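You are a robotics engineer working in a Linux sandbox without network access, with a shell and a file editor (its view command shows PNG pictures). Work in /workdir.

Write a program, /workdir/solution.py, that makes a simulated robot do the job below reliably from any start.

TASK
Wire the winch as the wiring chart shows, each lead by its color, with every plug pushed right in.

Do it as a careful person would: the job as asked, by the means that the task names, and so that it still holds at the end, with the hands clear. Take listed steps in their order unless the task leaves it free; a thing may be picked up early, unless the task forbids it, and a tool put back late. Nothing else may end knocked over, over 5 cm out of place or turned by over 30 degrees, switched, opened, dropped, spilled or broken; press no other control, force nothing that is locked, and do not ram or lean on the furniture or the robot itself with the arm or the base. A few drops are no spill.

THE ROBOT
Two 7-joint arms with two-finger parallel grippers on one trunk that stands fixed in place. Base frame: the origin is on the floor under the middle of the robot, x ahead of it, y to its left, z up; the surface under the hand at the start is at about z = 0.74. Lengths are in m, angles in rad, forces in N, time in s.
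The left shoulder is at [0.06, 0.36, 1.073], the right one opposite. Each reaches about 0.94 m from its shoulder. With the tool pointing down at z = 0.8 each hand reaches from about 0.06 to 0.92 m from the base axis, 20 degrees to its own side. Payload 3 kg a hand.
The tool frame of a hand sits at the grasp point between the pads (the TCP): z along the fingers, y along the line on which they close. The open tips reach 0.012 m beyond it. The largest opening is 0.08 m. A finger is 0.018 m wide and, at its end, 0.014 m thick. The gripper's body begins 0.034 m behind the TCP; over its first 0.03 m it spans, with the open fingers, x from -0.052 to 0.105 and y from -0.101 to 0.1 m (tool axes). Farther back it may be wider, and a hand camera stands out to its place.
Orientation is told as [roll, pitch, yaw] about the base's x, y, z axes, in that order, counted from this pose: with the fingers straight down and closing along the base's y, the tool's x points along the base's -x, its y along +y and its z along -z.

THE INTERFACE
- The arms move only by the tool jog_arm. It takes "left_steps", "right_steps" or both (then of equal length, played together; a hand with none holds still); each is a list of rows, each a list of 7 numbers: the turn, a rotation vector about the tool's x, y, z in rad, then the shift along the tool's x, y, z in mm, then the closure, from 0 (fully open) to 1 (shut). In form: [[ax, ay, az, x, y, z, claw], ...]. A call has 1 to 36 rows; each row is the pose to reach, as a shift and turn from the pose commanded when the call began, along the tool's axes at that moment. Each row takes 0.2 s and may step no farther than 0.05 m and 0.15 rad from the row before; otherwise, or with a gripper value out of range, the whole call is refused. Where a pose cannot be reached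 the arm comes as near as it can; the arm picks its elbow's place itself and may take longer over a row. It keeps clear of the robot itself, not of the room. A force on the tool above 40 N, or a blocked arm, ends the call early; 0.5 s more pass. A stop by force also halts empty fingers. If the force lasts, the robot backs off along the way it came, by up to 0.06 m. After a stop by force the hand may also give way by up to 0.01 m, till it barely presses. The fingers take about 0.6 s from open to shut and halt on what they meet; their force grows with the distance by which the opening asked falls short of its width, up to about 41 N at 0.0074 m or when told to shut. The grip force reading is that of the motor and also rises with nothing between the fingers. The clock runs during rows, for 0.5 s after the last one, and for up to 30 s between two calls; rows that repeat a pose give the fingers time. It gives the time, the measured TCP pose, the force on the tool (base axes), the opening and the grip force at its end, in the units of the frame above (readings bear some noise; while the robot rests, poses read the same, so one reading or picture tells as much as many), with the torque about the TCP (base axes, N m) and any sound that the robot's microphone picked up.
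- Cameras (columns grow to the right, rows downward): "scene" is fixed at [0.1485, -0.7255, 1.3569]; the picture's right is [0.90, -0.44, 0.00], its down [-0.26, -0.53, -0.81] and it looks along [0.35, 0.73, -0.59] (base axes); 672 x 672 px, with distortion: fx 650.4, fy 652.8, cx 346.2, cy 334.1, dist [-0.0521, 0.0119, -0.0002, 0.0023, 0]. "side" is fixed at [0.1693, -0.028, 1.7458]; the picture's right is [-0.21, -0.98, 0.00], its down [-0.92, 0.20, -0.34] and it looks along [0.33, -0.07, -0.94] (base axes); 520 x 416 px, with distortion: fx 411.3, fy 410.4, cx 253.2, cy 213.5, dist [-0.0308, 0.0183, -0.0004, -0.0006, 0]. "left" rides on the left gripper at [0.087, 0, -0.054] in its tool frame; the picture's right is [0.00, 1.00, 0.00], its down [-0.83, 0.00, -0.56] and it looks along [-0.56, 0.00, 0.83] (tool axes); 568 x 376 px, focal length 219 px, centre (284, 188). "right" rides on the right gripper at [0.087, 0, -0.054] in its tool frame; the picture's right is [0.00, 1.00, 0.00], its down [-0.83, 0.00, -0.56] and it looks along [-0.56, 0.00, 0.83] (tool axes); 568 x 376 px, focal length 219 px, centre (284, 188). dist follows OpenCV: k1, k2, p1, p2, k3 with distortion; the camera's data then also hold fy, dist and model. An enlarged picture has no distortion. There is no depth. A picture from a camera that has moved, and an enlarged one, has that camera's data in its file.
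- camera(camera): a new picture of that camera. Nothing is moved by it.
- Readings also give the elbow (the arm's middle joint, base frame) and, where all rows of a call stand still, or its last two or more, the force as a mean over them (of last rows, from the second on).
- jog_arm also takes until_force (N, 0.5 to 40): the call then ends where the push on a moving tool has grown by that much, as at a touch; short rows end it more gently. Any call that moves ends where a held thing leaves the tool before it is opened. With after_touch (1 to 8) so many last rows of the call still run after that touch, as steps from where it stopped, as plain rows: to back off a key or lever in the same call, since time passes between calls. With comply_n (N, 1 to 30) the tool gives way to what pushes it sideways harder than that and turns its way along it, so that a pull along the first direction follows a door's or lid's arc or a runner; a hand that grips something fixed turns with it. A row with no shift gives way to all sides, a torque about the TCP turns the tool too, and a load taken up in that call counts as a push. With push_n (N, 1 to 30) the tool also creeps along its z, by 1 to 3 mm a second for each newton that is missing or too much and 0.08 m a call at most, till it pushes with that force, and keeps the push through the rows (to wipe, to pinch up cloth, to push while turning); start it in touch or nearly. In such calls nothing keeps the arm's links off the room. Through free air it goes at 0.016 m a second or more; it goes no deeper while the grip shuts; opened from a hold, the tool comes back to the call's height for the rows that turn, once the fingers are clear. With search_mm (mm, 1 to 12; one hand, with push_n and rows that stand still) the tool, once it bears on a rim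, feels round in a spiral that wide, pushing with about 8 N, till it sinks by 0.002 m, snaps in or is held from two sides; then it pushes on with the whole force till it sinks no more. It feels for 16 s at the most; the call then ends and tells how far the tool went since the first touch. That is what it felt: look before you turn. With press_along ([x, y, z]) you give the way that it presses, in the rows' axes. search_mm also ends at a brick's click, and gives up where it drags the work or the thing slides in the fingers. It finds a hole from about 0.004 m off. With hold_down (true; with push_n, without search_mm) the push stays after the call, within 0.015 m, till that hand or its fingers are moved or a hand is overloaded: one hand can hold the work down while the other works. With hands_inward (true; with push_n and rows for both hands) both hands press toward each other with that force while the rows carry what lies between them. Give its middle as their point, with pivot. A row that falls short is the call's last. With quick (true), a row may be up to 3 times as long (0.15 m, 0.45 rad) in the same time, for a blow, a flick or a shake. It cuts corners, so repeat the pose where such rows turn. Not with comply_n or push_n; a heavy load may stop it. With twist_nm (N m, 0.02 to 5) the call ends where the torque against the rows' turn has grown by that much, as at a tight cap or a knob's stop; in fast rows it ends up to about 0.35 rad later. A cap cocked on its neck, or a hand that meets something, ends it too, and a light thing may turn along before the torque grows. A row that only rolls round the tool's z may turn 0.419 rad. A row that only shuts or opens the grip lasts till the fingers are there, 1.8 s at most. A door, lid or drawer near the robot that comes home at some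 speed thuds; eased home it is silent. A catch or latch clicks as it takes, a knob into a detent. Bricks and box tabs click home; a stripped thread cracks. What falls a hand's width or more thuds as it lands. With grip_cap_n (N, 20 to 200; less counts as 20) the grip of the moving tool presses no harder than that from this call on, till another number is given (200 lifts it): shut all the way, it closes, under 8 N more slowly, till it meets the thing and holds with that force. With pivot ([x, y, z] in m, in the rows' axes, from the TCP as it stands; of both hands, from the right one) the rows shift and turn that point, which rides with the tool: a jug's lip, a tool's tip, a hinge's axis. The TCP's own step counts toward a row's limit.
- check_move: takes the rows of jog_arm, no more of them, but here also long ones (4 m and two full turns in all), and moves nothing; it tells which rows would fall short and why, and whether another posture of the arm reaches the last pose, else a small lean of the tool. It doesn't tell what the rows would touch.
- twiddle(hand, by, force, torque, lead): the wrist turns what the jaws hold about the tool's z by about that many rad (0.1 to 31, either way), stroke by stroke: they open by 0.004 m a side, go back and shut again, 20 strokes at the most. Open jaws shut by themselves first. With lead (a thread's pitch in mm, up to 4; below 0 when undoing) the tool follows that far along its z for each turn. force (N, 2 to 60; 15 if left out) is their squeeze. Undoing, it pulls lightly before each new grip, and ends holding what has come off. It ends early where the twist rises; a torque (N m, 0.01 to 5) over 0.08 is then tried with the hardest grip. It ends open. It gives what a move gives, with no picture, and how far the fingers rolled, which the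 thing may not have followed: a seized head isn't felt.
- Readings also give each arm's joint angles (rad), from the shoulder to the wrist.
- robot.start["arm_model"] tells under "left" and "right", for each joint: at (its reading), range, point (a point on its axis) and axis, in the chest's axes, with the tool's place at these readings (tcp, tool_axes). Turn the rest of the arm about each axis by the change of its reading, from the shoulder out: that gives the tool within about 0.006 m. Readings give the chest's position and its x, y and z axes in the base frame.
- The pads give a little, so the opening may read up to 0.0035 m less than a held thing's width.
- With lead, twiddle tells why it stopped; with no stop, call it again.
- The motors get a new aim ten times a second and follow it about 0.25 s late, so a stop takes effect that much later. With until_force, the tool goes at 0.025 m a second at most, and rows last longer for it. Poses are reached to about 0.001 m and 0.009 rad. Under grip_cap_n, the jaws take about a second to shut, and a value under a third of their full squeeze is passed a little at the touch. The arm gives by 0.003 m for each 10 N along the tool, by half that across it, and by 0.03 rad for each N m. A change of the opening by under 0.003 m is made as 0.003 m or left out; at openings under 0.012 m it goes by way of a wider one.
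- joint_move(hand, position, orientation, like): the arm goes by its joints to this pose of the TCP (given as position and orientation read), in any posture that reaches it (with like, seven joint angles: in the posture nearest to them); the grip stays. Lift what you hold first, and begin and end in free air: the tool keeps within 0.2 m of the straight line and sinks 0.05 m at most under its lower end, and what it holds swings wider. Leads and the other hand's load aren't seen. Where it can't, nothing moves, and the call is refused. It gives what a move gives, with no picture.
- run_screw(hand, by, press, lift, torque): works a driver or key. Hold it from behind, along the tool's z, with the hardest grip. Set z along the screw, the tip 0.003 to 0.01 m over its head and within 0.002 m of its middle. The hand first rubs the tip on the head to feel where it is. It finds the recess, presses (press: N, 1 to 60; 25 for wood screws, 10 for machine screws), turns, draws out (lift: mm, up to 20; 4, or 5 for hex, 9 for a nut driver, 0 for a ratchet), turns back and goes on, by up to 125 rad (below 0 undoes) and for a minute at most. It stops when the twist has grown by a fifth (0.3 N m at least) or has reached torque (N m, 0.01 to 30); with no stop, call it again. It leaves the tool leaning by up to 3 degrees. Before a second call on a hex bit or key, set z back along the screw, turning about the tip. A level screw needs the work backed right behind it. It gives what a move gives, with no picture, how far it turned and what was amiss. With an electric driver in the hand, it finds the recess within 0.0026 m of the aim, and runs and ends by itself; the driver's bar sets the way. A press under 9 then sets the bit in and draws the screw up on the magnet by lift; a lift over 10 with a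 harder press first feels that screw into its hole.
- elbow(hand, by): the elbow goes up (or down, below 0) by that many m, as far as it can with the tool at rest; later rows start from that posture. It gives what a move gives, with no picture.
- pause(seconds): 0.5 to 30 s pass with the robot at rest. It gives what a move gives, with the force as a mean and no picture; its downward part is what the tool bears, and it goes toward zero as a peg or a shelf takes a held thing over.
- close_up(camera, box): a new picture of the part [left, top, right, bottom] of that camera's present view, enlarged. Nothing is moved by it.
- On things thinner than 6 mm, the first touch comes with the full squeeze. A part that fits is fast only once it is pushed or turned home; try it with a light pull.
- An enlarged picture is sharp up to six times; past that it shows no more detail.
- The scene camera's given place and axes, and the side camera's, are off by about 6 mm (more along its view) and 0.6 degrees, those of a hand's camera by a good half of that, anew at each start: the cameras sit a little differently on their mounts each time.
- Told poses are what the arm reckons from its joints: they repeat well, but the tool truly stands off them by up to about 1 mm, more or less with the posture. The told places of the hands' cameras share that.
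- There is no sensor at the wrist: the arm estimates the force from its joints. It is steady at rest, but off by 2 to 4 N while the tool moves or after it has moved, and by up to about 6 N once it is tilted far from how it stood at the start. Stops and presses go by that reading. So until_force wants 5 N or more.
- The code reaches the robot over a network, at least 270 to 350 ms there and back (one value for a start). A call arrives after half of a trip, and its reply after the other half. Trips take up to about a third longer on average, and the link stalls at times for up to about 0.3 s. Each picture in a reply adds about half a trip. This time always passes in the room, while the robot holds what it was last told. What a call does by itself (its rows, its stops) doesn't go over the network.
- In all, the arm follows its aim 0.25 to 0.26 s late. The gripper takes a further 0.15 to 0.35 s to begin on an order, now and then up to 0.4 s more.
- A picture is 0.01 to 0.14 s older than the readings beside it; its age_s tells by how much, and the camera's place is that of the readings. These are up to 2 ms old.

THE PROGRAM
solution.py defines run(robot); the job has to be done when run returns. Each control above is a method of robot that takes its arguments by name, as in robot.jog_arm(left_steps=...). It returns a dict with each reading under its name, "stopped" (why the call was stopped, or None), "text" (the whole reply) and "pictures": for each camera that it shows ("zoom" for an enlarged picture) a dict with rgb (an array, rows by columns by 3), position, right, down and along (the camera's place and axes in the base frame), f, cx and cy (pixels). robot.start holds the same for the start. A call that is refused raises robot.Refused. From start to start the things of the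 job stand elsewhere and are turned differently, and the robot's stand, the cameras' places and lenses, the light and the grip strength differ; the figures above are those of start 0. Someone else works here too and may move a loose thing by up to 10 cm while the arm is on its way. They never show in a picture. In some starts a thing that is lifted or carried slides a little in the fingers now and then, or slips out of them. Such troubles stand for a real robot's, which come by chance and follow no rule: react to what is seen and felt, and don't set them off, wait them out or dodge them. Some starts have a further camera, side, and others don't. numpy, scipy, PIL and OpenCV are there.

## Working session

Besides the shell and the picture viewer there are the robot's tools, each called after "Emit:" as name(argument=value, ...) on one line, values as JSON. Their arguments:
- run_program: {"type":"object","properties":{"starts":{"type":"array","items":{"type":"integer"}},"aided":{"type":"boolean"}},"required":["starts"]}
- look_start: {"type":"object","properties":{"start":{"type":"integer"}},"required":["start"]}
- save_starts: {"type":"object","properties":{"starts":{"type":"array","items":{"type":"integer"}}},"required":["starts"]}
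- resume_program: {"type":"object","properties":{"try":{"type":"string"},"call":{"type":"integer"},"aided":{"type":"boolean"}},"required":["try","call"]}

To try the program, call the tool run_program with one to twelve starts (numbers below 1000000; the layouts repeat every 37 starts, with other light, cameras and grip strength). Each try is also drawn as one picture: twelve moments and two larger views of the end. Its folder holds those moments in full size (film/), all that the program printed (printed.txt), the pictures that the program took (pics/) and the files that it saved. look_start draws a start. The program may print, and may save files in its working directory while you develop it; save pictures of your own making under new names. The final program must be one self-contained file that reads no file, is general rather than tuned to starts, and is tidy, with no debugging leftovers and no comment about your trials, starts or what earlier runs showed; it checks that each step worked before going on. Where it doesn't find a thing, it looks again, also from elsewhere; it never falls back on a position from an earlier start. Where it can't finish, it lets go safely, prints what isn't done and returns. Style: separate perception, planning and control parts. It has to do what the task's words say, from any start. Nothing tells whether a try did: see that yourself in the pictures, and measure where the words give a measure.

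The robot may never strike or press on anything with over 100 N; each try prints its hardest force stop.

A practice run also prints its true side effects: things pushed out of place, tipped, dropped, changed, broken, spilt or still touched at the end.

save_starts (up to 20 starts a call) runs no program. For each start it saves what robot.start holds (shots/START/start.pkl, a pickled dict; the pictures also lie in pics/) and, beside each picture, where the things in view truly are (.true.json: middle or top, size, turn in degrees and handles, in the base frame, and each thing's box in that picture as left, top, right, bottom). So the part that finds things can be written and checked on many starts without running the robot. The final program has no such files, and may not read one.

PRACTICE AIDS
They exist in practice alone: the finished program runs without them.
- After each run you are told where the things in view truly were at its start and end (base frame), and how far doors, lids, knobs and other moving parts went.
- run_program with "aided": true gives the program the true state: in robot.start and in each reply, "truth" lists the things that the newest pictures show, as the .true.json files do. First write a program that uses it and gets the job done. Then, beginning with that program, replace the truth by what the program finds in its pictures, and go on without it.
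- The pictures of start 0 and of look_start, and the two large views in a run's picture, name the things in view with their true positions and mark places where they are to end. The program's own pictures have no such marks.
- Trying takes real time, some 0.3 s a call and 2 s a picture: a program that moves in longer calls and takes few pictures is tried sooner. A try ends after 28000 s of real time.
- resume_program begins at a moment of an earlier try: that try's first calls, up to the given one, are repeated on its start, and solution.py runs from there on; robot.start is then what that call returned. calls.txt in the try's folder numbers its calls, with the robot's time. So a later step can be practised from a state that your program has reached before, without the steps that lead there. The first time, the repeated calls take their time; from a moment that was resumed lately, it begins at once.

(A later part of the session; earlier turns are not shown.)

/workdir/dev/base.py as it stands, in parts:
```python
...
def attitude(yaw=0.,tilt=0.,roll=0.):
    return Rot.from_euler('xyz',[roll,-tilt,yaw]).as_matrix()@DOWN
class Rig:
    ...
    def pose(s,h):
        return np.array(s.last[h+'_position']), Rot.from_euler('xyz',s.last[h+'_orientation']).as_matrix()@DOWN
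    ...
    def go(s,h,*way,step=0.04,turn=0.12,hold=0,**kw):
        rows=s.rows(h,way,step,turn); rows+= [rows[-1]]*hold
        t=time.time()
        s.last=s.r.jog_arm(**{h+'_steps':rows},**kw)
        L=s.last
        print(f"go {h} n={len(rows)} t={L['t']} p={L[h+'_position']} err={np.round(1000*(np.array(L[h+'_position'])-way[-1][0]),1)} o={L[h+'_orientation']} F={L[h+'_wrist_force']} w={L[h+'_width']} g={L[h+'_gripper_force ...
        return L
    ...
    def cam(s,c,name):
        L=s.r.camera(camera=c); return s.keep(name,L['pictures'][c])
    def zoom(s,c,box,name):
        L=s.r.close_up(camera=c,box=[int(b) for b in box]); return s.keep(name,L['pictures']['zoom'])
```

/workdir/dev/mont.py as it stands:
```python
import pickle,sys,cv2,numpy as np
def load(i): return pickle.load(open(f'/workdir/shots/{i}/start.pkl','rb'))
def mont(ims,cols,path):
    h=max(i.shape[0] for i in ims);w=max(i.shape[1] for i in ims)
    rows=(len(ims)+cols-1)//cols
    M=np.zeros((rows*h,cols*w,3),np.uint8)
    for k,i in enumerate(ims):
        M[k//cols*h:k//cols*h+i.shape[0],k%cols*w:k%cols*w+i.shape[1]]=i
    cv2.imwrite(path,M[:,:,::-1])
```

Emit:
run_program(starts=[0])

```text
start 0: the program ran to its end; ended at 21 s after 18 calls; force stops 0; side effects: none; picture: runs/003_start0/film.png
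truly, at the start (base frame, m): green winch lead middle [0.416, -0.048, 0.743]; green bullet plug middle [0.536, -0.038, 0.747], turned -101.0 degrees; green bullet plug middle [0.524, -0.101, 0.747], turned -101.0 degrees; red winch lead middle [0.411, -0.377, 0.744]; red bullet plug middle [0.509, -0.308, 0.747], turned -70.0 degrees; red bullet plug middle [0.53, -0.368, 0.747], turned -70.0 degrees; black winch lead middle [0.429, -0.222, 0.744]; black bullet plug middle [0.54, -0.177, 0.747], turned -83.0 degrees; black bullet plug middle [0.547, -0.241, 0.747], turned -83.0 degrees; yellow winch lead middle [0.417, 0.24, 0.744]; yellow bullet plug middle [0.529, 0.282, 0.747], turned -85.0 degrees; yellow bullet plug middle [0.534, 0.218, 0.747], turned -85.0 degrees; blue winch lead middle [0.435, 0.089, 0.744]; blue bullet plug middle [0.527, 0.165, 0.747], turned -66.0 degrees; blue bullet plug middle [0.553, 0.106, 0.747], turned -66.0 degrees
truly, at the end (base frame, m): green winch lead middle [0.416, -0.048, 0.743]; green bullet plug middle [0.536, -0.038, 0.747], turned -101.0 degrees; green bullet plug middle [0.524, -0.101, 0.747], turned -101.0 degrees; red winch lead middle [0.411, -0.377, 0.744]; red bullet plug middle [0.509, -0.308, 0.747], turned -70.0 degrees; red bullet plug middle [0.53, -0.368, 0.747], turned -70.0 degrees; black winch lead middle [0.429, -0.222, 0.744]; black bullet plug middle [0.54, -0.177, 0.747], turned -83.0 degrees; black bullet plug middle [0.547, -0.241, 0.747], turned -83.0 degrees; yellow winch lead middle [0.417, 0.24, 0.744]; yellow bullet plug middle [0.529, 0.282, 0.747], turned -85.0 degrees; yellow bullet plug middle [0.534, 0.218, 0.747], turned -85.0 degrees; blue winch lead middle [0.435, 0.089, 0.744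]; blue bullet plug middle [0.527, 0.165, 0.747], turned -66.0 degrees; blue bullet plug middle [0.553, 0.106, 0.747], turned -66.0 degrees
.003, 0.232, 2.508, -0.267, 0.365, 0.55]
right_elbow: [0.139, -0.3347, 1.3891]
right joints allow a turn about the tool's z of: [1.396, -4.189]
chest position: [-0.0002, 0.0001, 1.0729]
chest axes: [[1.0, 0.0, 0.0002], [0.0, 1.0, 0.0], [-0.0002, 0.0, 1.0]]
go left n=6 t=4.0 p=[0.5502, 0.2998, 0.9497] err=[ 0.2 -0.2 -0.3] o=[-0.004, -0.3, -0.003] F=[-1.0, -2.0, 2.5] w=0.0799 g=0.1 stop=None pics=[] real=2.4
{'position': array([ 0.4513, -0.1995,  0.9767]), 'right': array([ 0.0012,  1.    , -0.0027]), 'down': array([0.6269, 0.0014, 0.7791]), 'along': array([ 0.7791, -0.0027, -0.6269]), 'f': 549.0, 'cx': 284.0, 'cy': 421.1, 'age_s': 0.125, 'rgb': (376, 568, 3)}
go right n=5 t=7.2 p=[0.5816, -0.0499, 0.841] err=[1.6 0.1 1. ] o=[-0.002, -0.304, -0.002] F=[0.2, 0.5, 1.6] w=0.0799 g=0.1 stop=None pics=[] real=3.3
{'position': array([ 0.4813, -0.0493,  0.8659]), 'right': array([6.0e-04, 1.0e+00, 1.3e-03]), 'down': array([ 0.6179, -0.0014,  0.7863]), 'along': array([ 7.863e-01,  3.000e-04, -6.179e-01]), 'f': 311.0, 'cx': 284.0, 'cy': 267.0, 'age_s': 0.121, 'rgb': (376, 568, 3)}
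go right n=4 t=9.8 p=[0.5787, -0.1697, 0.8389] err=[-1.3  0.3 -1.1] o=[0.003, -0.305, 0.0] F=[-0.3, 1.7, 1.1] w=0.0799 g=0.1 stop=None pics=[] real=2.0
go left n=4 t=12.4 p=[0.5798, 0.2006, 0.8399] err=[-0.2  0.6 -0.1] o=[0.0, -0.298, 0.0] F=[-1.1, -2.5, 1.9] w=0.0799 g=0.0 stop=None pics=[] real=2.6
go left n=5 t=15.2 p=[0.5505, 0.1198, 0.9997] err=[ 0.5 -0.2 -0.3] o=[0.005, -0.003, 0.0] F=[-0.6, 0.0, -1.2] w=0.0799 g=0.1 stop=None pics=[] real=1.4
go right n=19 t=19.9 p=[0.5203, -0.2011, 1.0509] err=[ 0.3 -1.1  0.9] o=[0.002, -0.901, 1.573] F=[-1.6, -0.3, -2.3] w=0.0799 g=0.0 stop=None pics=[] real=3.1
t: 19.9
left_position: [0.5506, 0.1195, 1.0001]
left_orientation: [0.004, -0.003, 0.0]
left_wrist_force: [-0.5, -0.4, -0.7]
left_wrist_torque: [0.01, 0.03, -0.03]
left_width: 0.0799
left_gripper_force: 0.1
left_joint angles: [0.34, 0.077, 0.119, 2.168, -0.019, 0.897, 0.469]
left_elbow: [0.1571, 0.3158, 1.3821]
right_position: [0.5203, -0.2011, 1.0509]
right_orientation: [0.002, -0.901, 1.573]
right_wrist_force: [-1.6, -0.3, -2.3]
right_wrist_torque: [0.08, -0.14, -0.17]
right_width: 0.0799
right_gripper_force: 0.0
right_joint angles: [0.058, -0.138, 0.007, 2.402, 1.052, 1.122, -2.121]
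right_elbow: [0.0979, -0.3571, 1.3968]
right joints allow a turn about the tool's z of: [4.189, -1.396]
chest position: [-0.0, 0.0, 1.0729]
chest axes: [[1.0, 0.0, 0.0], [0.0, 1.0, 0.0001], [0.0, -0.0001, 1.0]]
```

```bash
cd /workdir; ls -R runs/003_start0 | head -80; head -30 runs/003_start0/printed.txt; cat runs/003_start0/calls.txt | cut -c1-200
```

```text
runs/003_start0:
calls.txt
film
film.png
l1.pkl
l2.pkl
l2z.pkl
pics
printed.txt
r1.pkl
r1z.pkl
r2.pkl
r2z.pkl
r3.pkl
r3z.pkl
r4.pkl
s1.pkl
solution.py

runs/003_start0/film:
00_0s.png
01_0s.png
02_5s.png
03_5s.png
04_11s.png
05_11s.png
06_20s.png
07_20s.png
08_21s.png
09_21s.png
10_21s.png
11_21s.png

runs/003_start0/pics:
000_left.json
000_left.png
000_right.json
000_right.png
000_scene.json
000_scene.png
000_side.json
000_side.png
003_right.json
003_right.png
004_left.json
004_left.png
005_zoom.json
005_zoom.png
008_right.json
008_right.png
009_zoom.json
009_zoom.png
011_right.json
011_right.png
012_zoom.json
012_zoom.png
015_left.json
015_left.png
016_zoom.json
016_zoom.png
020_right.json
020_right.png
021_scene.json
021_scene.png
go right n=6 t=1.9 p=[0.5496, -0.1995, 0.9503] err=[-0.4  0.5  0.3] o=[-0.005, -0.293, -0.002] F=[0.5, 1.0, 0.5] w=0.0799 g=0.1 stop=None pics=[] real=2.2
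t: 1.9
left_position: [0.5684, 0.1194, 1.0649]
left_orientation: [0.0, 0.0, 0.0]
left_wrist_force: [-1.1, -1.0, 0.7]
left_wrist_torque: [0.06, -0.25, -0.11]
left_width: 0.0799
left_gripper_force: 0.0
left_joint angles: [0.363, 0.051, 0.08, 2.023, -0.005, 1.068, 0.445]
left_elbow: [0.1488, 0.319, 1.3839]
right_position: [0.5496, -0.1995, 0.9503]
right_orientation: [-0.005, -0.293, -0.002]
right_wrist_force: [0.5, 1.0, 0.5]
right_wrist_torque: [-0.15, -0.01, 0.03]
right_width: 0.0799
right_gripper_force: 0.1
right_joint angles: [0.079, 0.003, 0.232, 2.508, -0.267, 0.365, 0.55]
right_elbow: [0.139, -0.3347, 1.3891]
right joints allow a turn about the tool's z of: [1.396, -4.189]
chest position: [-0.0002, 0.0001, 1.0729]
chest axes: [[1.0, 0.0, 0.0002], [0.0, 1.0, 0.0], [-0.0002, 0.0, 1.0]]
go left n=6 t=4.0 p=[0.5502, 0.2998, 0.9497] err=[ 0.2 -0.2 -0.3] o=[-0.004, -0.3, -0.003] F=[-1.0, -2.0, 2.5] w=0.0799 g=0.1 stop=None pics=[] real=2.4
{'position': array([ 0.4513, -0.1995,  0.9767]), 'right': array([ 0.0012,  1.    , -0.0027]), 'down': array([0.6269, 0.0014, 0.7791]), 'along': array([ 0.7791, -0.0027, -0.6269]), 'f': 549.0, 'cx': 284.0, 'cy': 421.1, 'age_s': 0.125, 'rgb': (376, 568, 3)}
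go right n=5 t=7.2 p=[0.5816, -0.0499, 0.841] err=[1.6 0.1 1. ] o=[-0.002, -0.304, -0.002] F=[0.2, 0.5, 1.6] w=0.0799 g=0.1 stop=None pics=[] real=3.3
{'position': array([ 0.4813, -0.0493,  0.8659]), 'right': array([6.0e-04, 1.0e+00, 1.3e-03]), 'down': array([ 0.6179, -0.0014,  0.7863]), 'along': array([ 7.863e-01,  3.000e-04, -6.179e-01]), 'f': 311.0, 'cx': 284.0, 'cy': 267.0, 'age_s': 0.121, 'rgb': (376, 568, 3)}
go right n=4 t=9.8 p=[0.5787, -0.1697, 0.8389] err=[-1.3  0.3 -1.1] o=[0.003, -0.305, 0.0] F=[-0.3, 1.7, 1.1] w=0.0799 g=0.1 stop=None pics=[] real=2.0
go left n=4 t=12.4 p=[0.5798, 0.2006, 0.8399] err=[-0.2  0.6 -0.1] o=[0.0, -0.298, 0.0] F=[-1.1, -2.5, 1.9] w=0.0799 g=0.0 stop=None pics=[] real=2.6
go left n=5 t=15.2 p=[0.5505, 0.1198, 0.9997] err=[ 0.5 -0.2 -0.3] o=[0.005, -0.003, 0.0] F=[-0.6, 0.0, -1.2] w=0.0799 g=0.1 stop=None pics=[] real=1.4
go right n=19 t=19.9 p=[0.5203, -0.2011, 1.0509] err=[ 0.3 -1.1  0.9] o=[0.002, -0.901, 1.573] F=[-1.6, -0.3, -2.3] w=0.0799 g=0.0 stop=None pics=[] real=3.1
t: 19.9
1 1.9 s jog_arm
2 4.0 s jog_arm
3 4.3 s camera
4 4.8 s camera
5 5.2 s close_up
6 7.2 s jog_arm
7 7.5 s camera
8 8.0 s close_up
9 9.8 s jog_arm
10 10.1 s camera
11 10.6 s close_up
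12 12.4 s jog_arm
13 12.7 s camera
14 13.2 s close_up
15 15.2 s jog_arm
16 19.9 s jog_arm
17 20.3 s camera
18 20.8 s camera
```

View /workdir/runs/003_start0/film.png

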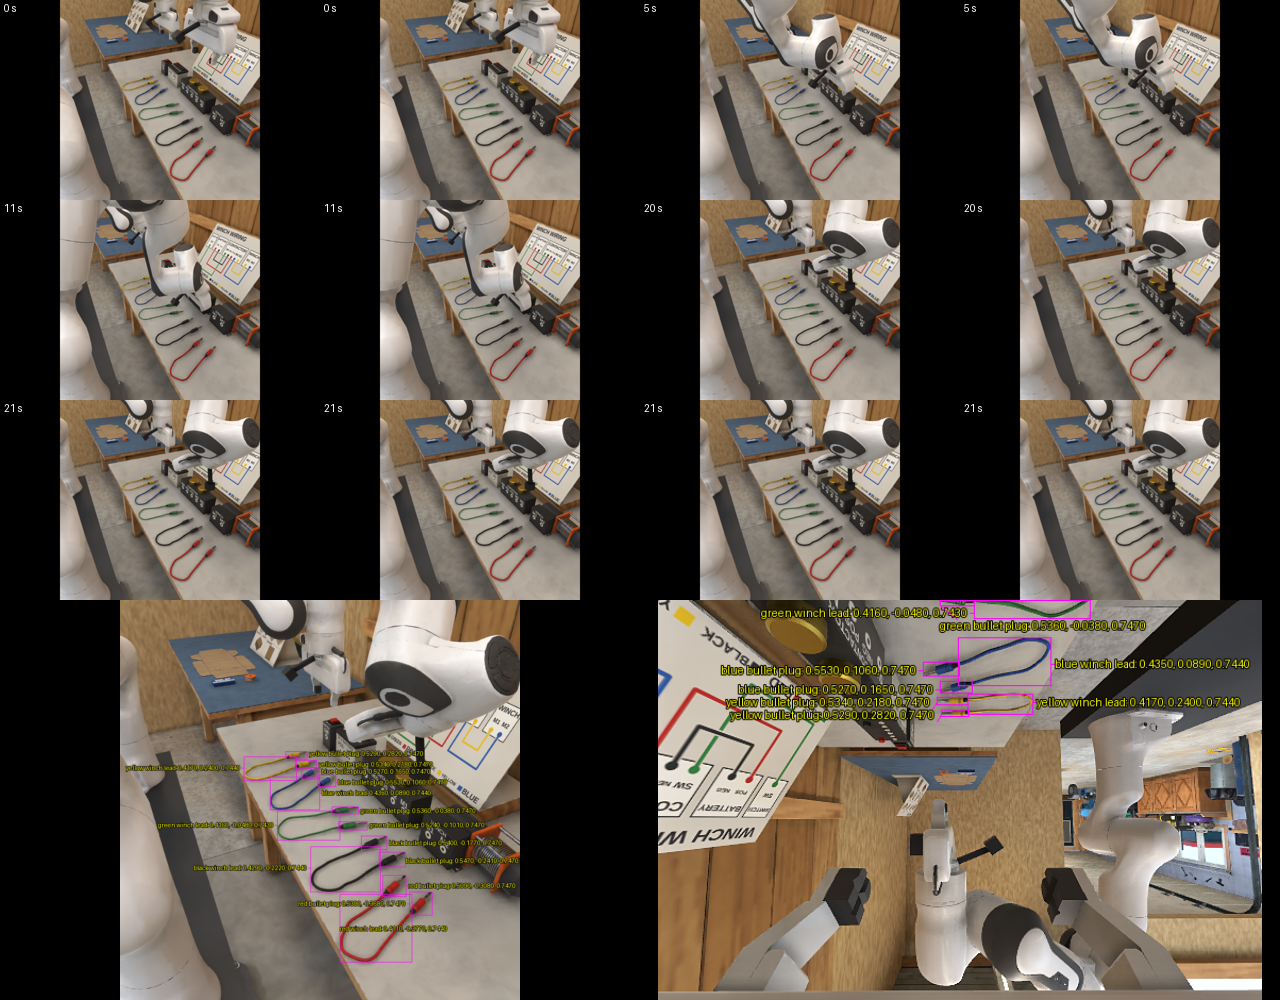

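```bash
cd /workdir; python3 -c "
import sys,json;sys.path.insert(0,'dev')
from mont import *
L=lambda n:pickle.load(open(f'runs/003_start0/{n}.pkl','rb'))['rgb'][::-1,::-1]
mont([L(n) for n in 'l1 r1 r1z r2 r2z r3 r3z l2 l2z'.split()],3,'v/a.png')
"
```

```text
(no output)
```

View /workdir/v/a.png

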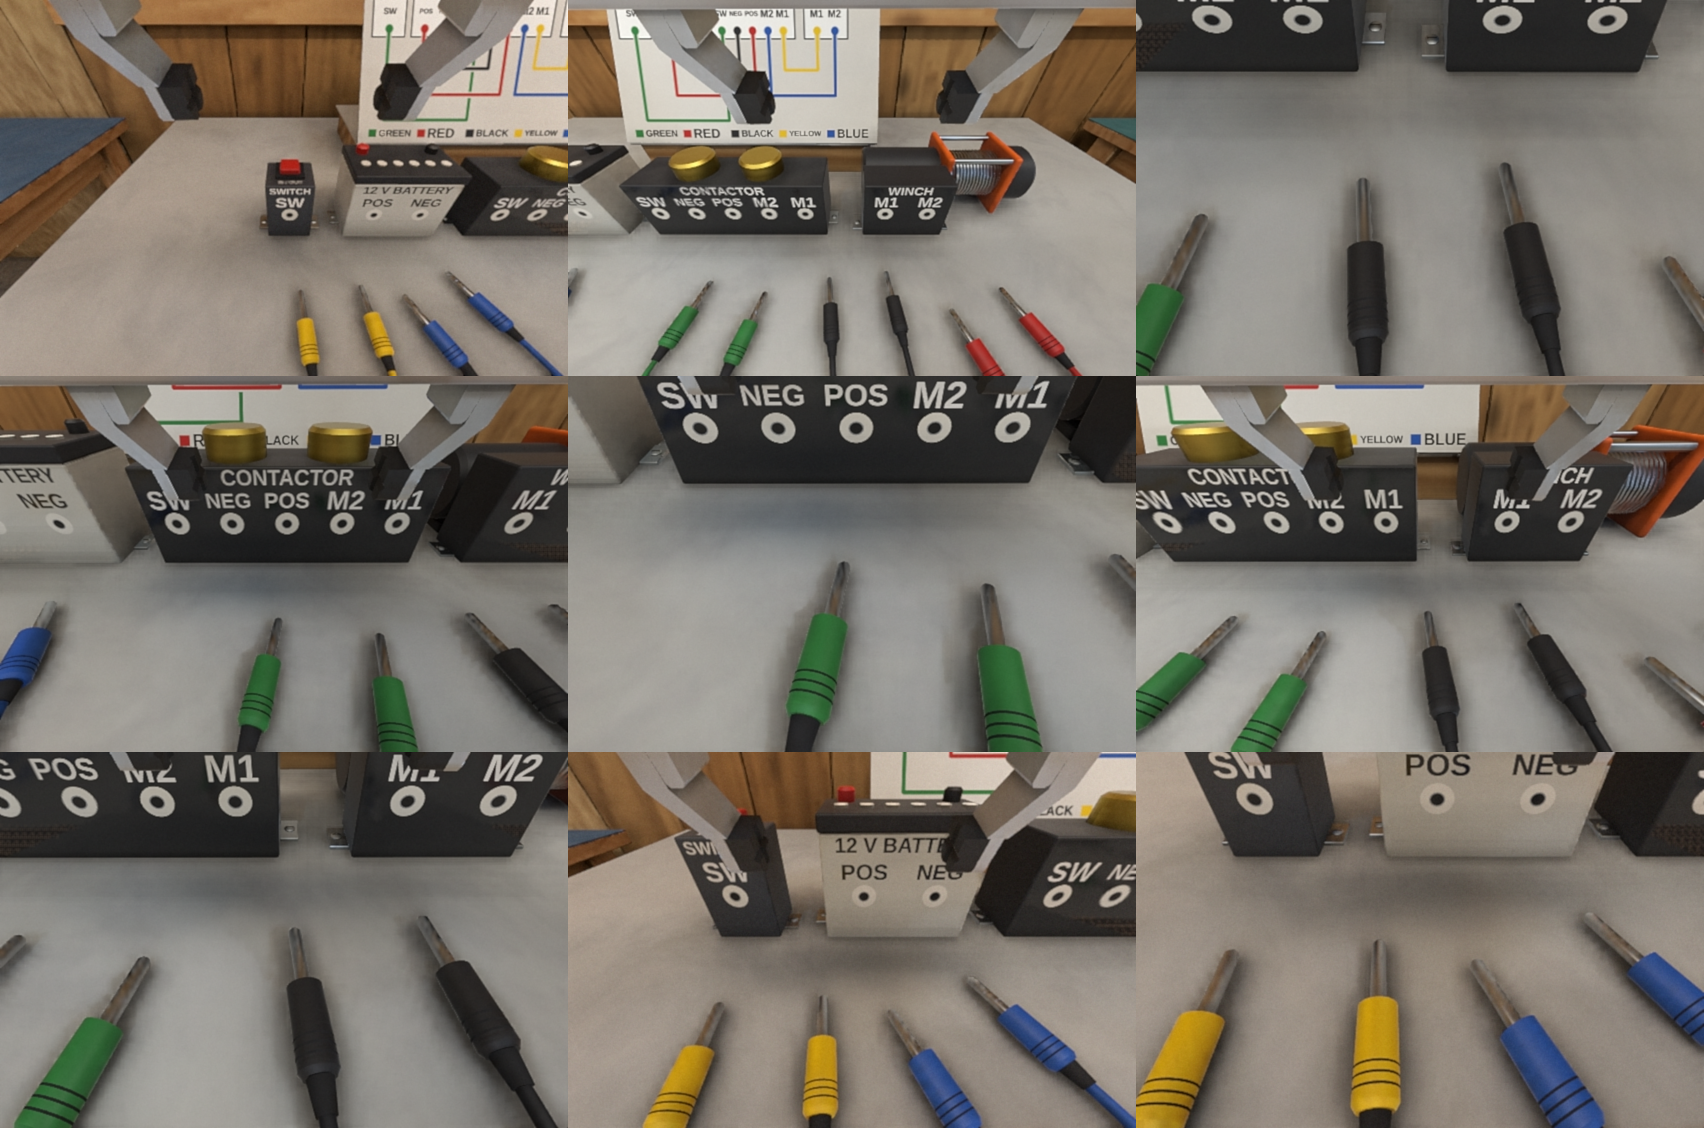

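```bash
cd /workdir; cat > dev/geo.py <<'E'
import numpy as np,pickle
def ray(p,u,v):
    d=p['along']+p['right']*(u-p['cx'])/p['f']+p['down']*(v-p['cy'])/p.get('fy',p['f'])
    return d/np.linalg.norm(d)
def tri(obs):
    A=np.zeros((3,3));b=np.zeros(3)
    for p,u,v in obs:
        d=ray(p,u,v);M=np.eye(3)-np.outer(d,d);A+=M;b+=M@p['position']
    return np.linalg.solve(A,b)
def onplane(p,u,v,ax,val):
    d=ray(p,u,v);return p['position']+d*(val-p['position'][ax])/d[ax]
def proj(p,X):
    d=np.asarray(X)-p['position'];z=d@p['along']
    return np.stack([p['cx']+p['f']*(d@p['right'])/z,p['cy']+p.get('fy',p['f'])*(d@p['down'])/z],-1)
E
python3 -c "
import sys,json;sys.path.insert(0,'dev')
from geo import *
np.set_printoptions(precision=4,suppress=True)
L=lambda n:pickle.load(open(f'runs/003_start0/{n}.pkl','rb'))
names='l1 r1 r1z r2 r2z r3 r3z l2 l2z'.split()
P=[L(n) for n in names]
def o(x,y):
    k=y//376*3+x//568
    return P[k],567-x%568+.5,375-y%376+.5
print('SW c',tri([o(652,214),o(700,428)]))
print('NEG c',tri([o(696,213),o(778,428)]))
print('POS c',tri([o(732,213),o(855,428),o(7,802)]))
print('M2 c',tri([o(769,213),o(934,428),o(156,802)]))
print('M1 c',tri([o(805,213),o(1012,428),o(235,802)]))
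print('M1 w',tri([o(885,213),o(407,802)]))
print('M2 w',tri([o(927,213),o(496,802)]))
print('sw',tri([o(289,215),o(1254,799)]))
print('bp',tri([o(373,215),o(1436,799)]))
print('bn',tri([o(420,215),o(1537,799)]))
X=tri([o(769,213),o(934,428),o(156,802)])[0]
for n,a in dict(cbl=(165,562),cbr=(409,562),ctl=(127,463),ctr=(447,463),ring_l=(838,428),ring_r=(872,428),hole_l=(850,428),hole_r=(861,428),wtl=(864,182),wtr=(955,182),wbl=(863,235),wbr=(942,235),btl=(817,815),bbl=(829,936),bbr=(963,936),stl=(266,182),str=(313,182)).items(): print(n,onplane(*o(*a),0,X))
print('knob',tri([o(694,155),o(236,427)]),tri([o(760,155),o(340,427)]))
print('redbtn',tri([o(363,147),o(846,790)]))
print('plug',[onplane(*o(*a),2,0.7475) for a in [(1362,179),(1364,243),(1368,340),(1348,270),(1384,270),(1357,210),(1369,210)]])
print('plug',[onplane(*o(*a),2,0.7475) for a in [(843,563),(831,620),(807,712)]])
print('plug',[onplane(*o(*a),2,0.7475) for a in [(886,271),(892,297),(900,331),(904,345)]])
"
```

```text
SW c [0.6331 0.034  0.7878]
NEG c [ 0.6445 -0.0063  0.7799]
POS c [ 0.6174 -0.053   0.7969]
M2 c [ 0.6434 -0.0968  0.7804]
M1 c [ 0.6436 -0.1421  0.7803]
M1 w [ 0.6469 -0.2427  0.7781]
M2 w [ 0.6476 -0.2961  0.7776]
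sw [0.6396 0.2926 0.7837]
bp [0.6393 0.1908 0.7839]
bn [0.6386 0.1346 0.7844]
cbl [0.6434 0.0618 0.7403]
cbr [ 0.6434 -0.1667  0.74  ]
ctl [0.6434 0.0591 0.8269]
ctr [ 0.6434 -0.1624  0.8267]
ring_l [ 0.6434 -0.0415  0.7802]
ring_r [ 0.6434 -0.0612  0.7802]
hole_l [ 0.6434 -0.0484  0.7802]
hole_r [ 0.6434 -0.0548  0.7802]
wtl [ 0.6434 -0.2139  0.8301]
wtr [ 0.6434 -0.3144  0.8303]
wbl [ 0.6434 -0.2161  0.7391]
wbr [ 0.6434 -0.3239  0.7393]
btl [0.6434 0.2223 0.8398]
bbl [0.6434 0.2209 0.741 ]
bbr [0.6434 0.0965 0.741 ]
stl [0.6434 0.3185 0.8308]
str [0.6434 0.2671 0.8308]
knob [ 0.6779 -0.0131  0.844 ] [ 0.6767 -0.0922  0.8444]
redbtn [0.6876 0.2042 0.85  ]
plug [array([ 0.578 , -0.1749,  0.7475]), array([ 0.5507, -0.1779,  0.7475]), array([ 0.5174, -0.1819,  0.7475]), array([ 0.5406, -0.1725,  0.7475]), array([ 0.5406, -0.1865,  0.7475]), array([ 0.5641, -0.1739,  0.7475]), array([ 0.5641, -0.179 ,  0.7475])]
plug [array([ 0.5727, -0.0452,  0.7475]), array([ 0.5451, -0.0411,  0.7475]), array([ 0.5145, -0.035 ,  0.7475])]
plug [array([ 0.5854, -0.2394,  0.7475]), array([ 0.5564, -0.242 ,  0.7475]), array([ 0.5256, -0.2449,  0.7475]), array([ 0.5147, -0.2465,  0.7475])]
```

```bash
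cd /workdir; python3 -c "
import sys,json;sys.path.insert(0,'dev')
from mont import *
from geo import *
p=pickle.load(open(f'runs/003_start0/r4.pkl','rb'))
im=cv2.resize(p['rgb'],None,fx=6,fy=6,interpolation=cv2.INTER_CUBIC)
T=np.array([0.5506, 0.1195, 1.0001])
for dx in np.arange(-0.12,0.081,0.02):
  for dz in np.arange(-0.02,0.181,0.02):
    u=proj(p,T+[dx,0,dz])*6
    cv2.circle(im,tuple(int(a) for a in u),3,(255,0,0) if abs(dx)>1e-6 and abs(dz)>1e-6 else (0,255,0),-1)
cv2.imwrite('v/a.png',im[6*170:6*376,6*200:6*360][::-1,::-1,::-1])
"
```

```text
(no output)
```

View /workdir/v/a.png

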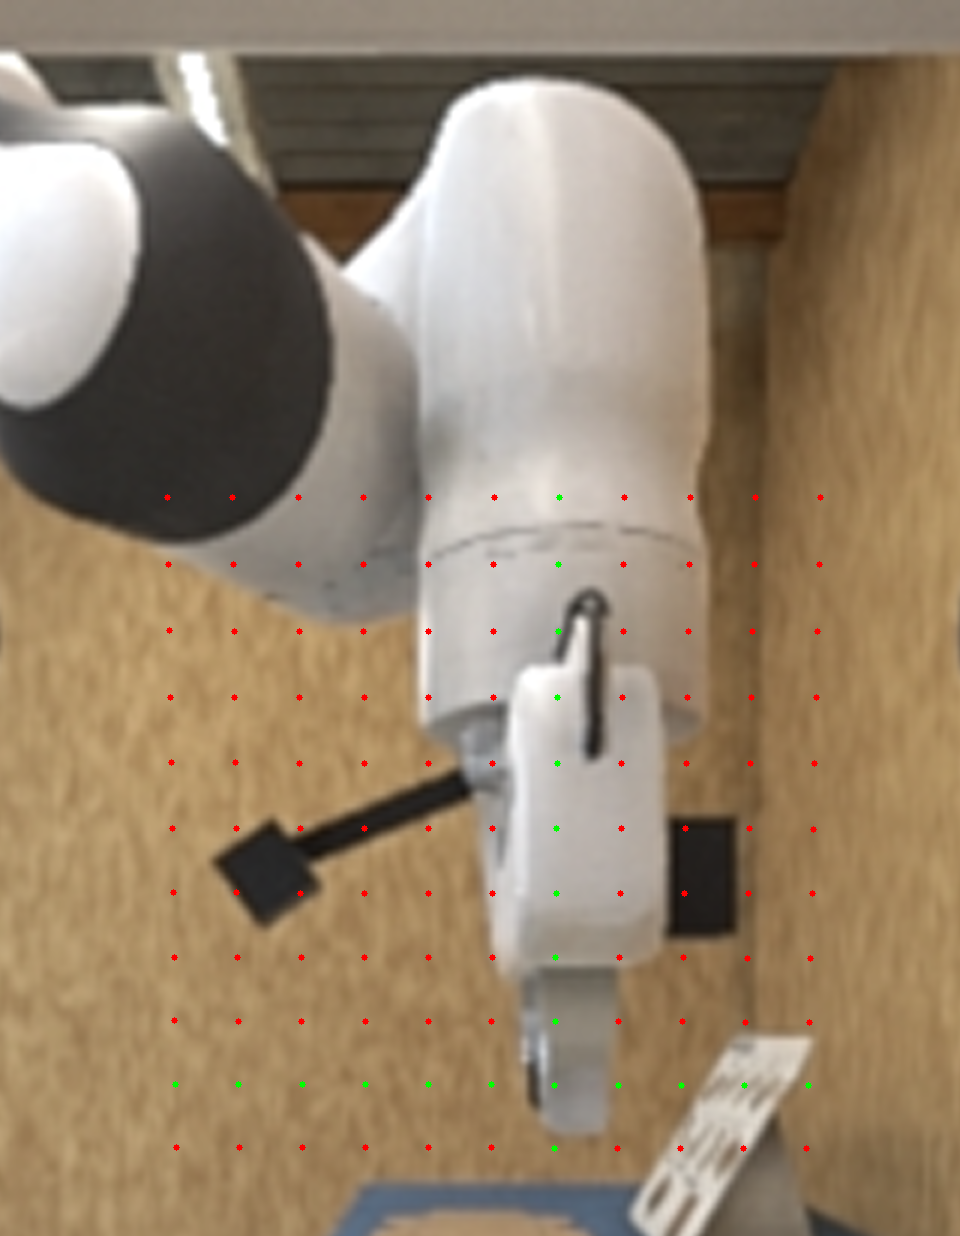

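```bash
cd /workdir; cat >> dev/base.py <<'E'
def flip(yaw=0.,tilt=0.5):
    return attitude(yaw,tilt)@np.diag([-1.,-1.,1.])
def show(L,col=None):
    for t in L.get('truth',[]):
        if col and col not in t['name']: continue
        print('   ',{k:v for k,v in t.items() if k not in('box','size')})
E
cat > dev/e2.py <<'E'
def run(robot):
    g=Rig(robot); h='right'; TH=0.55
    print(type(robot.start['truth']), str(robot.start['truth'])[:300])
    g.go('left',([0.45,0.38,1.0],attitude(0,0)))
    g.go(h,([0.5,-0.2,1.0],attitude(1.6,0)),([0.5,-0.2,1.0],flip(0,0)),turn=0.14)
    g.go(h,([0.5,-0.2,0.95],flip(0,TH)))
    g.cam(h,'a1')
    psi=np.radians(7); d=np.array([np.cos(psi),np.sin(psi),0]); c=np.array([0.540,-0.177,0.7475])
    T=c-0.014*d; R=flip(psi,TH)
    g.go(h,(T+[0,0,0.06],R,0.55),hold=2)
    g.cam(h,'a2')
    g.go(h,(T+[0,0,0.02],R))
    L=g.go(h,(T+[0,0,-0.002],R),step=0.002,until_force=6); print(L['text'])
    p,_=g.pose(h)
    g.go(h,(p+[0,0,0.001],R),(p+[0,0,0.001],R,1.0),hold=3)
    p,_=g.pose(h); hz=p[2]-0.7475
    g.cam(h,'a3')
    g.go(h,(T+[0,0,0.05],R))
    g.cam(h,'a4'); show(robot.camera(camera='scene'),'black')
    S=np.array([0.6434,-0.0068,0.780]); R=flip(0,TH)
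    g.go(h,([0.53,-0.1,0.80],R),(S+[-0.10,0,hz],R),step=0.02)
    g.cam(h,'a5'); show(robot.camera(camera='scene'),'black')
    g.go(h,(S+[-0.056,0,hz],R),step=0.02)
    g.cam(h,'a6');g.zoom(h,[184,100,384,260],'a6z')
    for k in range(1,20):
        L=g.go(h,(S+[-0.056+0.002*k,0,hz],R),step=0.002,until_force=25)
        if L['stopped'] or abs(L['right_wrist_force'][0])>25: print(L['text']);break
    g.cam(h,'a7'); show(robot.camera(camera='scene'),'black')
    p,_=g.pose(h)
    g.go(h,(p,R,0.6),hold=3)
    g.go(h,(p+[-0.02,0,0.04],R),(p+[-0.08,0,0.1],R))
    g.cam(h,'a8'); show(robot.camera(camera='scene'),'black')
    psi=np.radians(20); d=np.array([np.cos(psi),np.sin(psi),0]); c=np.array([0.509,-0.308,0.7475])
    T=c-0.014*d; R=flip(psi,TH)
    g.go(h,(T+[0,0,0.1],R),(T+[0,0,hz],R),hold=1)
    g.go(h,(T+[0,0,hz],R,1.0),hold=3)
    for z in (0.1,0.2,0.3,0.42):
        g.go(h,(T+[0,0,z],R),step=0.02)
        show(robot.camera(camera='scene'),'red')
    for z in (0.3,0.2,0.1,0.01):
        g.go(h,(T+[0,0,z],R),step=0.02)
        show(robot.camera(camera='scene'),'red')
    g.go(h,(T+[0,0,0.01],R,0.5),hold=3)
    g.go(h,(T+[0,0,0.2],R))
    show(robot.camera(camera='scene'),'red')
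E
cat dev/base.py dev/e2.py > solution.py
```

```text
(no output)
```

Emit:
run_program(starts=[0], aided=true)

```text
start 0: the program ran to its end; ended at 77 s after 59 calls; force stops 0; side effects: none; picture: runs/004_start0/film.png
truly, at the start (base frame, m): green winch lead middle [0.416, -0.048, 0.743]; green bullet plug middle [0.536, -0.038, 0.747], turned -101.0 degrees; green bullet plug middle [0.524, -0.101, 0.747], turned -101.0 degrees; red winch lead middle [0.411, -0.377, 0.744]; red bullet plug middle [0.509, -0.308, 0.747], turned -70.0 degrees; red bullet plug middle [0.53, -0.368, 0.747], turned -70.0 degrees; black winch lead middle [0.429, -0.222, 0.744]; black bullet plug middle [0.54, -0.177, 0.747], turned -83.0 degrees; black bullet plug middle [0.547, -0.241, 0.747], turned -83.0 degrees; yellow winch lead middle [0.417, 0.24, 0.744]; yellow bullet plug middle [0.529, 0.282, 0.747], turned -85.0 degrees; yellow bullet plug middle [0.534, 0.218, 0.747], turned -85.0 degrees; blue winch lead middle [0.435, 0.089, 0.744]; blue bullet plug middle [0.527, 0.165, 0.747], turned -66.0 degrees; blue bullet plug middle [0.553, 0.106, 0.747], turned -66.0 degrees
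truly, at the end (base frame, m): green winch lead middle [0.416, -0.048, 0.743]; green bullet plug middle [0.536, -0.038, 0.747], turned -101.0 degrees; green bullet plug middle [0.524, -0.1, 0.747], turned -101.0 degrees; red winch lead middle [0.4, -0.358, 0.744]; red bullet plug middle [0.516, -0.308, 0.747], turned -82.0 degrees; red bullet plug middle [0.514, -0.401, 0.747], turned -93.0 degrees; black winch lead middle [0.48, -0.042, 0.757]; black bullet plug middle [0.621, -0.005, 0.781], turned -89.0 degrees; black bullet plug middle [0.526, -0.176, 0.748], turned -142.0 degrees; yellow winch lead middle [0.417, 0.24, 0.744]; yellow bullet plug middle [0.529, 0.282, 0.747], turned -85.0 degrees; yellow bullet plug middle [0.534, 0.218, 0.747], turned -85.0 degrees; blue winch lead middle [0.435, 0.089, 0.744]; blue bullet plug middle [0.527, 0.165, 0.747], turned -66.0 degrees; blue bullet plug middle [0.553, 0.106, 0.747], turned -66.0 degrees
.81]}
go right n=5 t=68.6 p=[0.4965, -0.313, 0.948] err=[ 0.7 -0.2  0.5] o=[0.003, 0.559, -2.792] F=[-0.8, 0.4, -0.9] w=0.0137 g=40.6 stop=None pics=[] real=4.3
    {'name': 'red winch lead', 'centre': [0.401, -0.362, 0.86], 'corners': [[0.347, -0.351, 0.875], [0.348, -0.378, 0.836], [0.471, -0.401, 0.772], [0.477, -0.32, 0.94]], 'top_z': 0.94}
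    {'name': 'red bullet plug', 'centre': [0.509, -0.309, 0.94], 'yaw': -70.0, 'tilt': 91, 'foot_top_z': [0.932, 0.949]}
    {'name': 'red bullet plug', 'centre': [0.502, -0.405, 0.757], 'yaw': -130.0, 'tilt': 65, 'foot_top_z': [0.732, 0.782]}
go right n=6 t=71.2 p=[0.4947, -0.3135, 0.8469] err=[-1.1 -0.7 -0.6] o=[0.002, 0.548, -2.794] F=[0.0, 0.8, -0.3] w=0.0137 g=40.7 stop=None pics=[] real=3.8
    {'name': 'red winch lead', 'centre': [0.399, -0.366, 0.784], 'corners': [[0.475, -0.321, 0.839], [0.339, -0.351, 0.788], [0.347, -0.392, 0.755], [0.48, -0.407, 0.748]], 'top_z': 0.839}
    {'name': 'red bullet plug', 'centre': [0.507, -0.309, 0.839], 'yaw': -70.0, 'tilt': 90, 'foot_top_z': [0.831, 0.847]}
    {'name': 'red bullet plug', 'centre': [0.514, -0.409, 0.748], 'yaw': -95.0, 'tilt': 89, 'foot_top_z': [0.737, 0.759]}
go right n=5 t=72.9 p=[0.4948, -0.3127, 0.8312] err=[-1.   0.1 73.7] o=[0.0, 0.536, -2.794] F=[-0.3, 0.7, -1.1] w=0.0137 g=40.9 stop=None pics=[] real=2.9
    {'name': 'red winch lead', 'centre': [0.398, -0.366, 0.775], 'corners': [[0.475, -0.32, 0.823], [0.338, -0.351, 0.776], [0.346, -0.394, 0.747], [0.48, -0.406, 0.747]], 'top_z': 0.823}
    {'name': 'red bullet plug', 'centre': [0.507, -0.308, 0.823], 'yaw': -70.0, 'tilt': 89, 'foot_top_z': [0.815, 0.831]}
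    {'name': 'red bullet plug', 'centre': [0.514, -0.408, 0.747], 'yaw': -94.0, 'tilt': 90, 'foot_top_z': [0.737, 0.758]}
go right n=5 t=74.8 p=[0.4947, -0.3129, 0.8292] err=[-1.1 -0.1 71.7] o=[0.0, 0.536, -2.794] F=[0.5, 1.2, -0.6] w=0.0396 g=0.0 stop=None pics=[] real=2.4
go right n=3 t=76.7 p=[0.4959, -0.3125, 0.948] err=[0.1 0.3 0.5] o=[0.004, 0.55, -2.791] F=[-1.3, 0.8, -0.8] w=0.0396 g=0.0 stop=None pics=[] real=1.5
    {'name': 'red winch lead', 'centre': [0.4, -0.358, 0.744], 'corners': [[0.482, -0.313, 0.747], [0.338, -0.342, 0.743], [0.346, -0.394, 0.743], [0.48, -0.399, 0.747]], 'top_z': 0.747}
    {'name': 'red bullet plug', 'centre': [0.516, -0.308, 0.747], 'yaw': -82.0, 'tilt': 90, 'foot_top_z': [0.74, 0.755]}
    {'name': 'red bullet plug', 'centre': [0.514, -0.401, 0.747], 'yaw': -93.0, 'tilt': 90, 'foot_top_z': [0.74, 0.755]}
```

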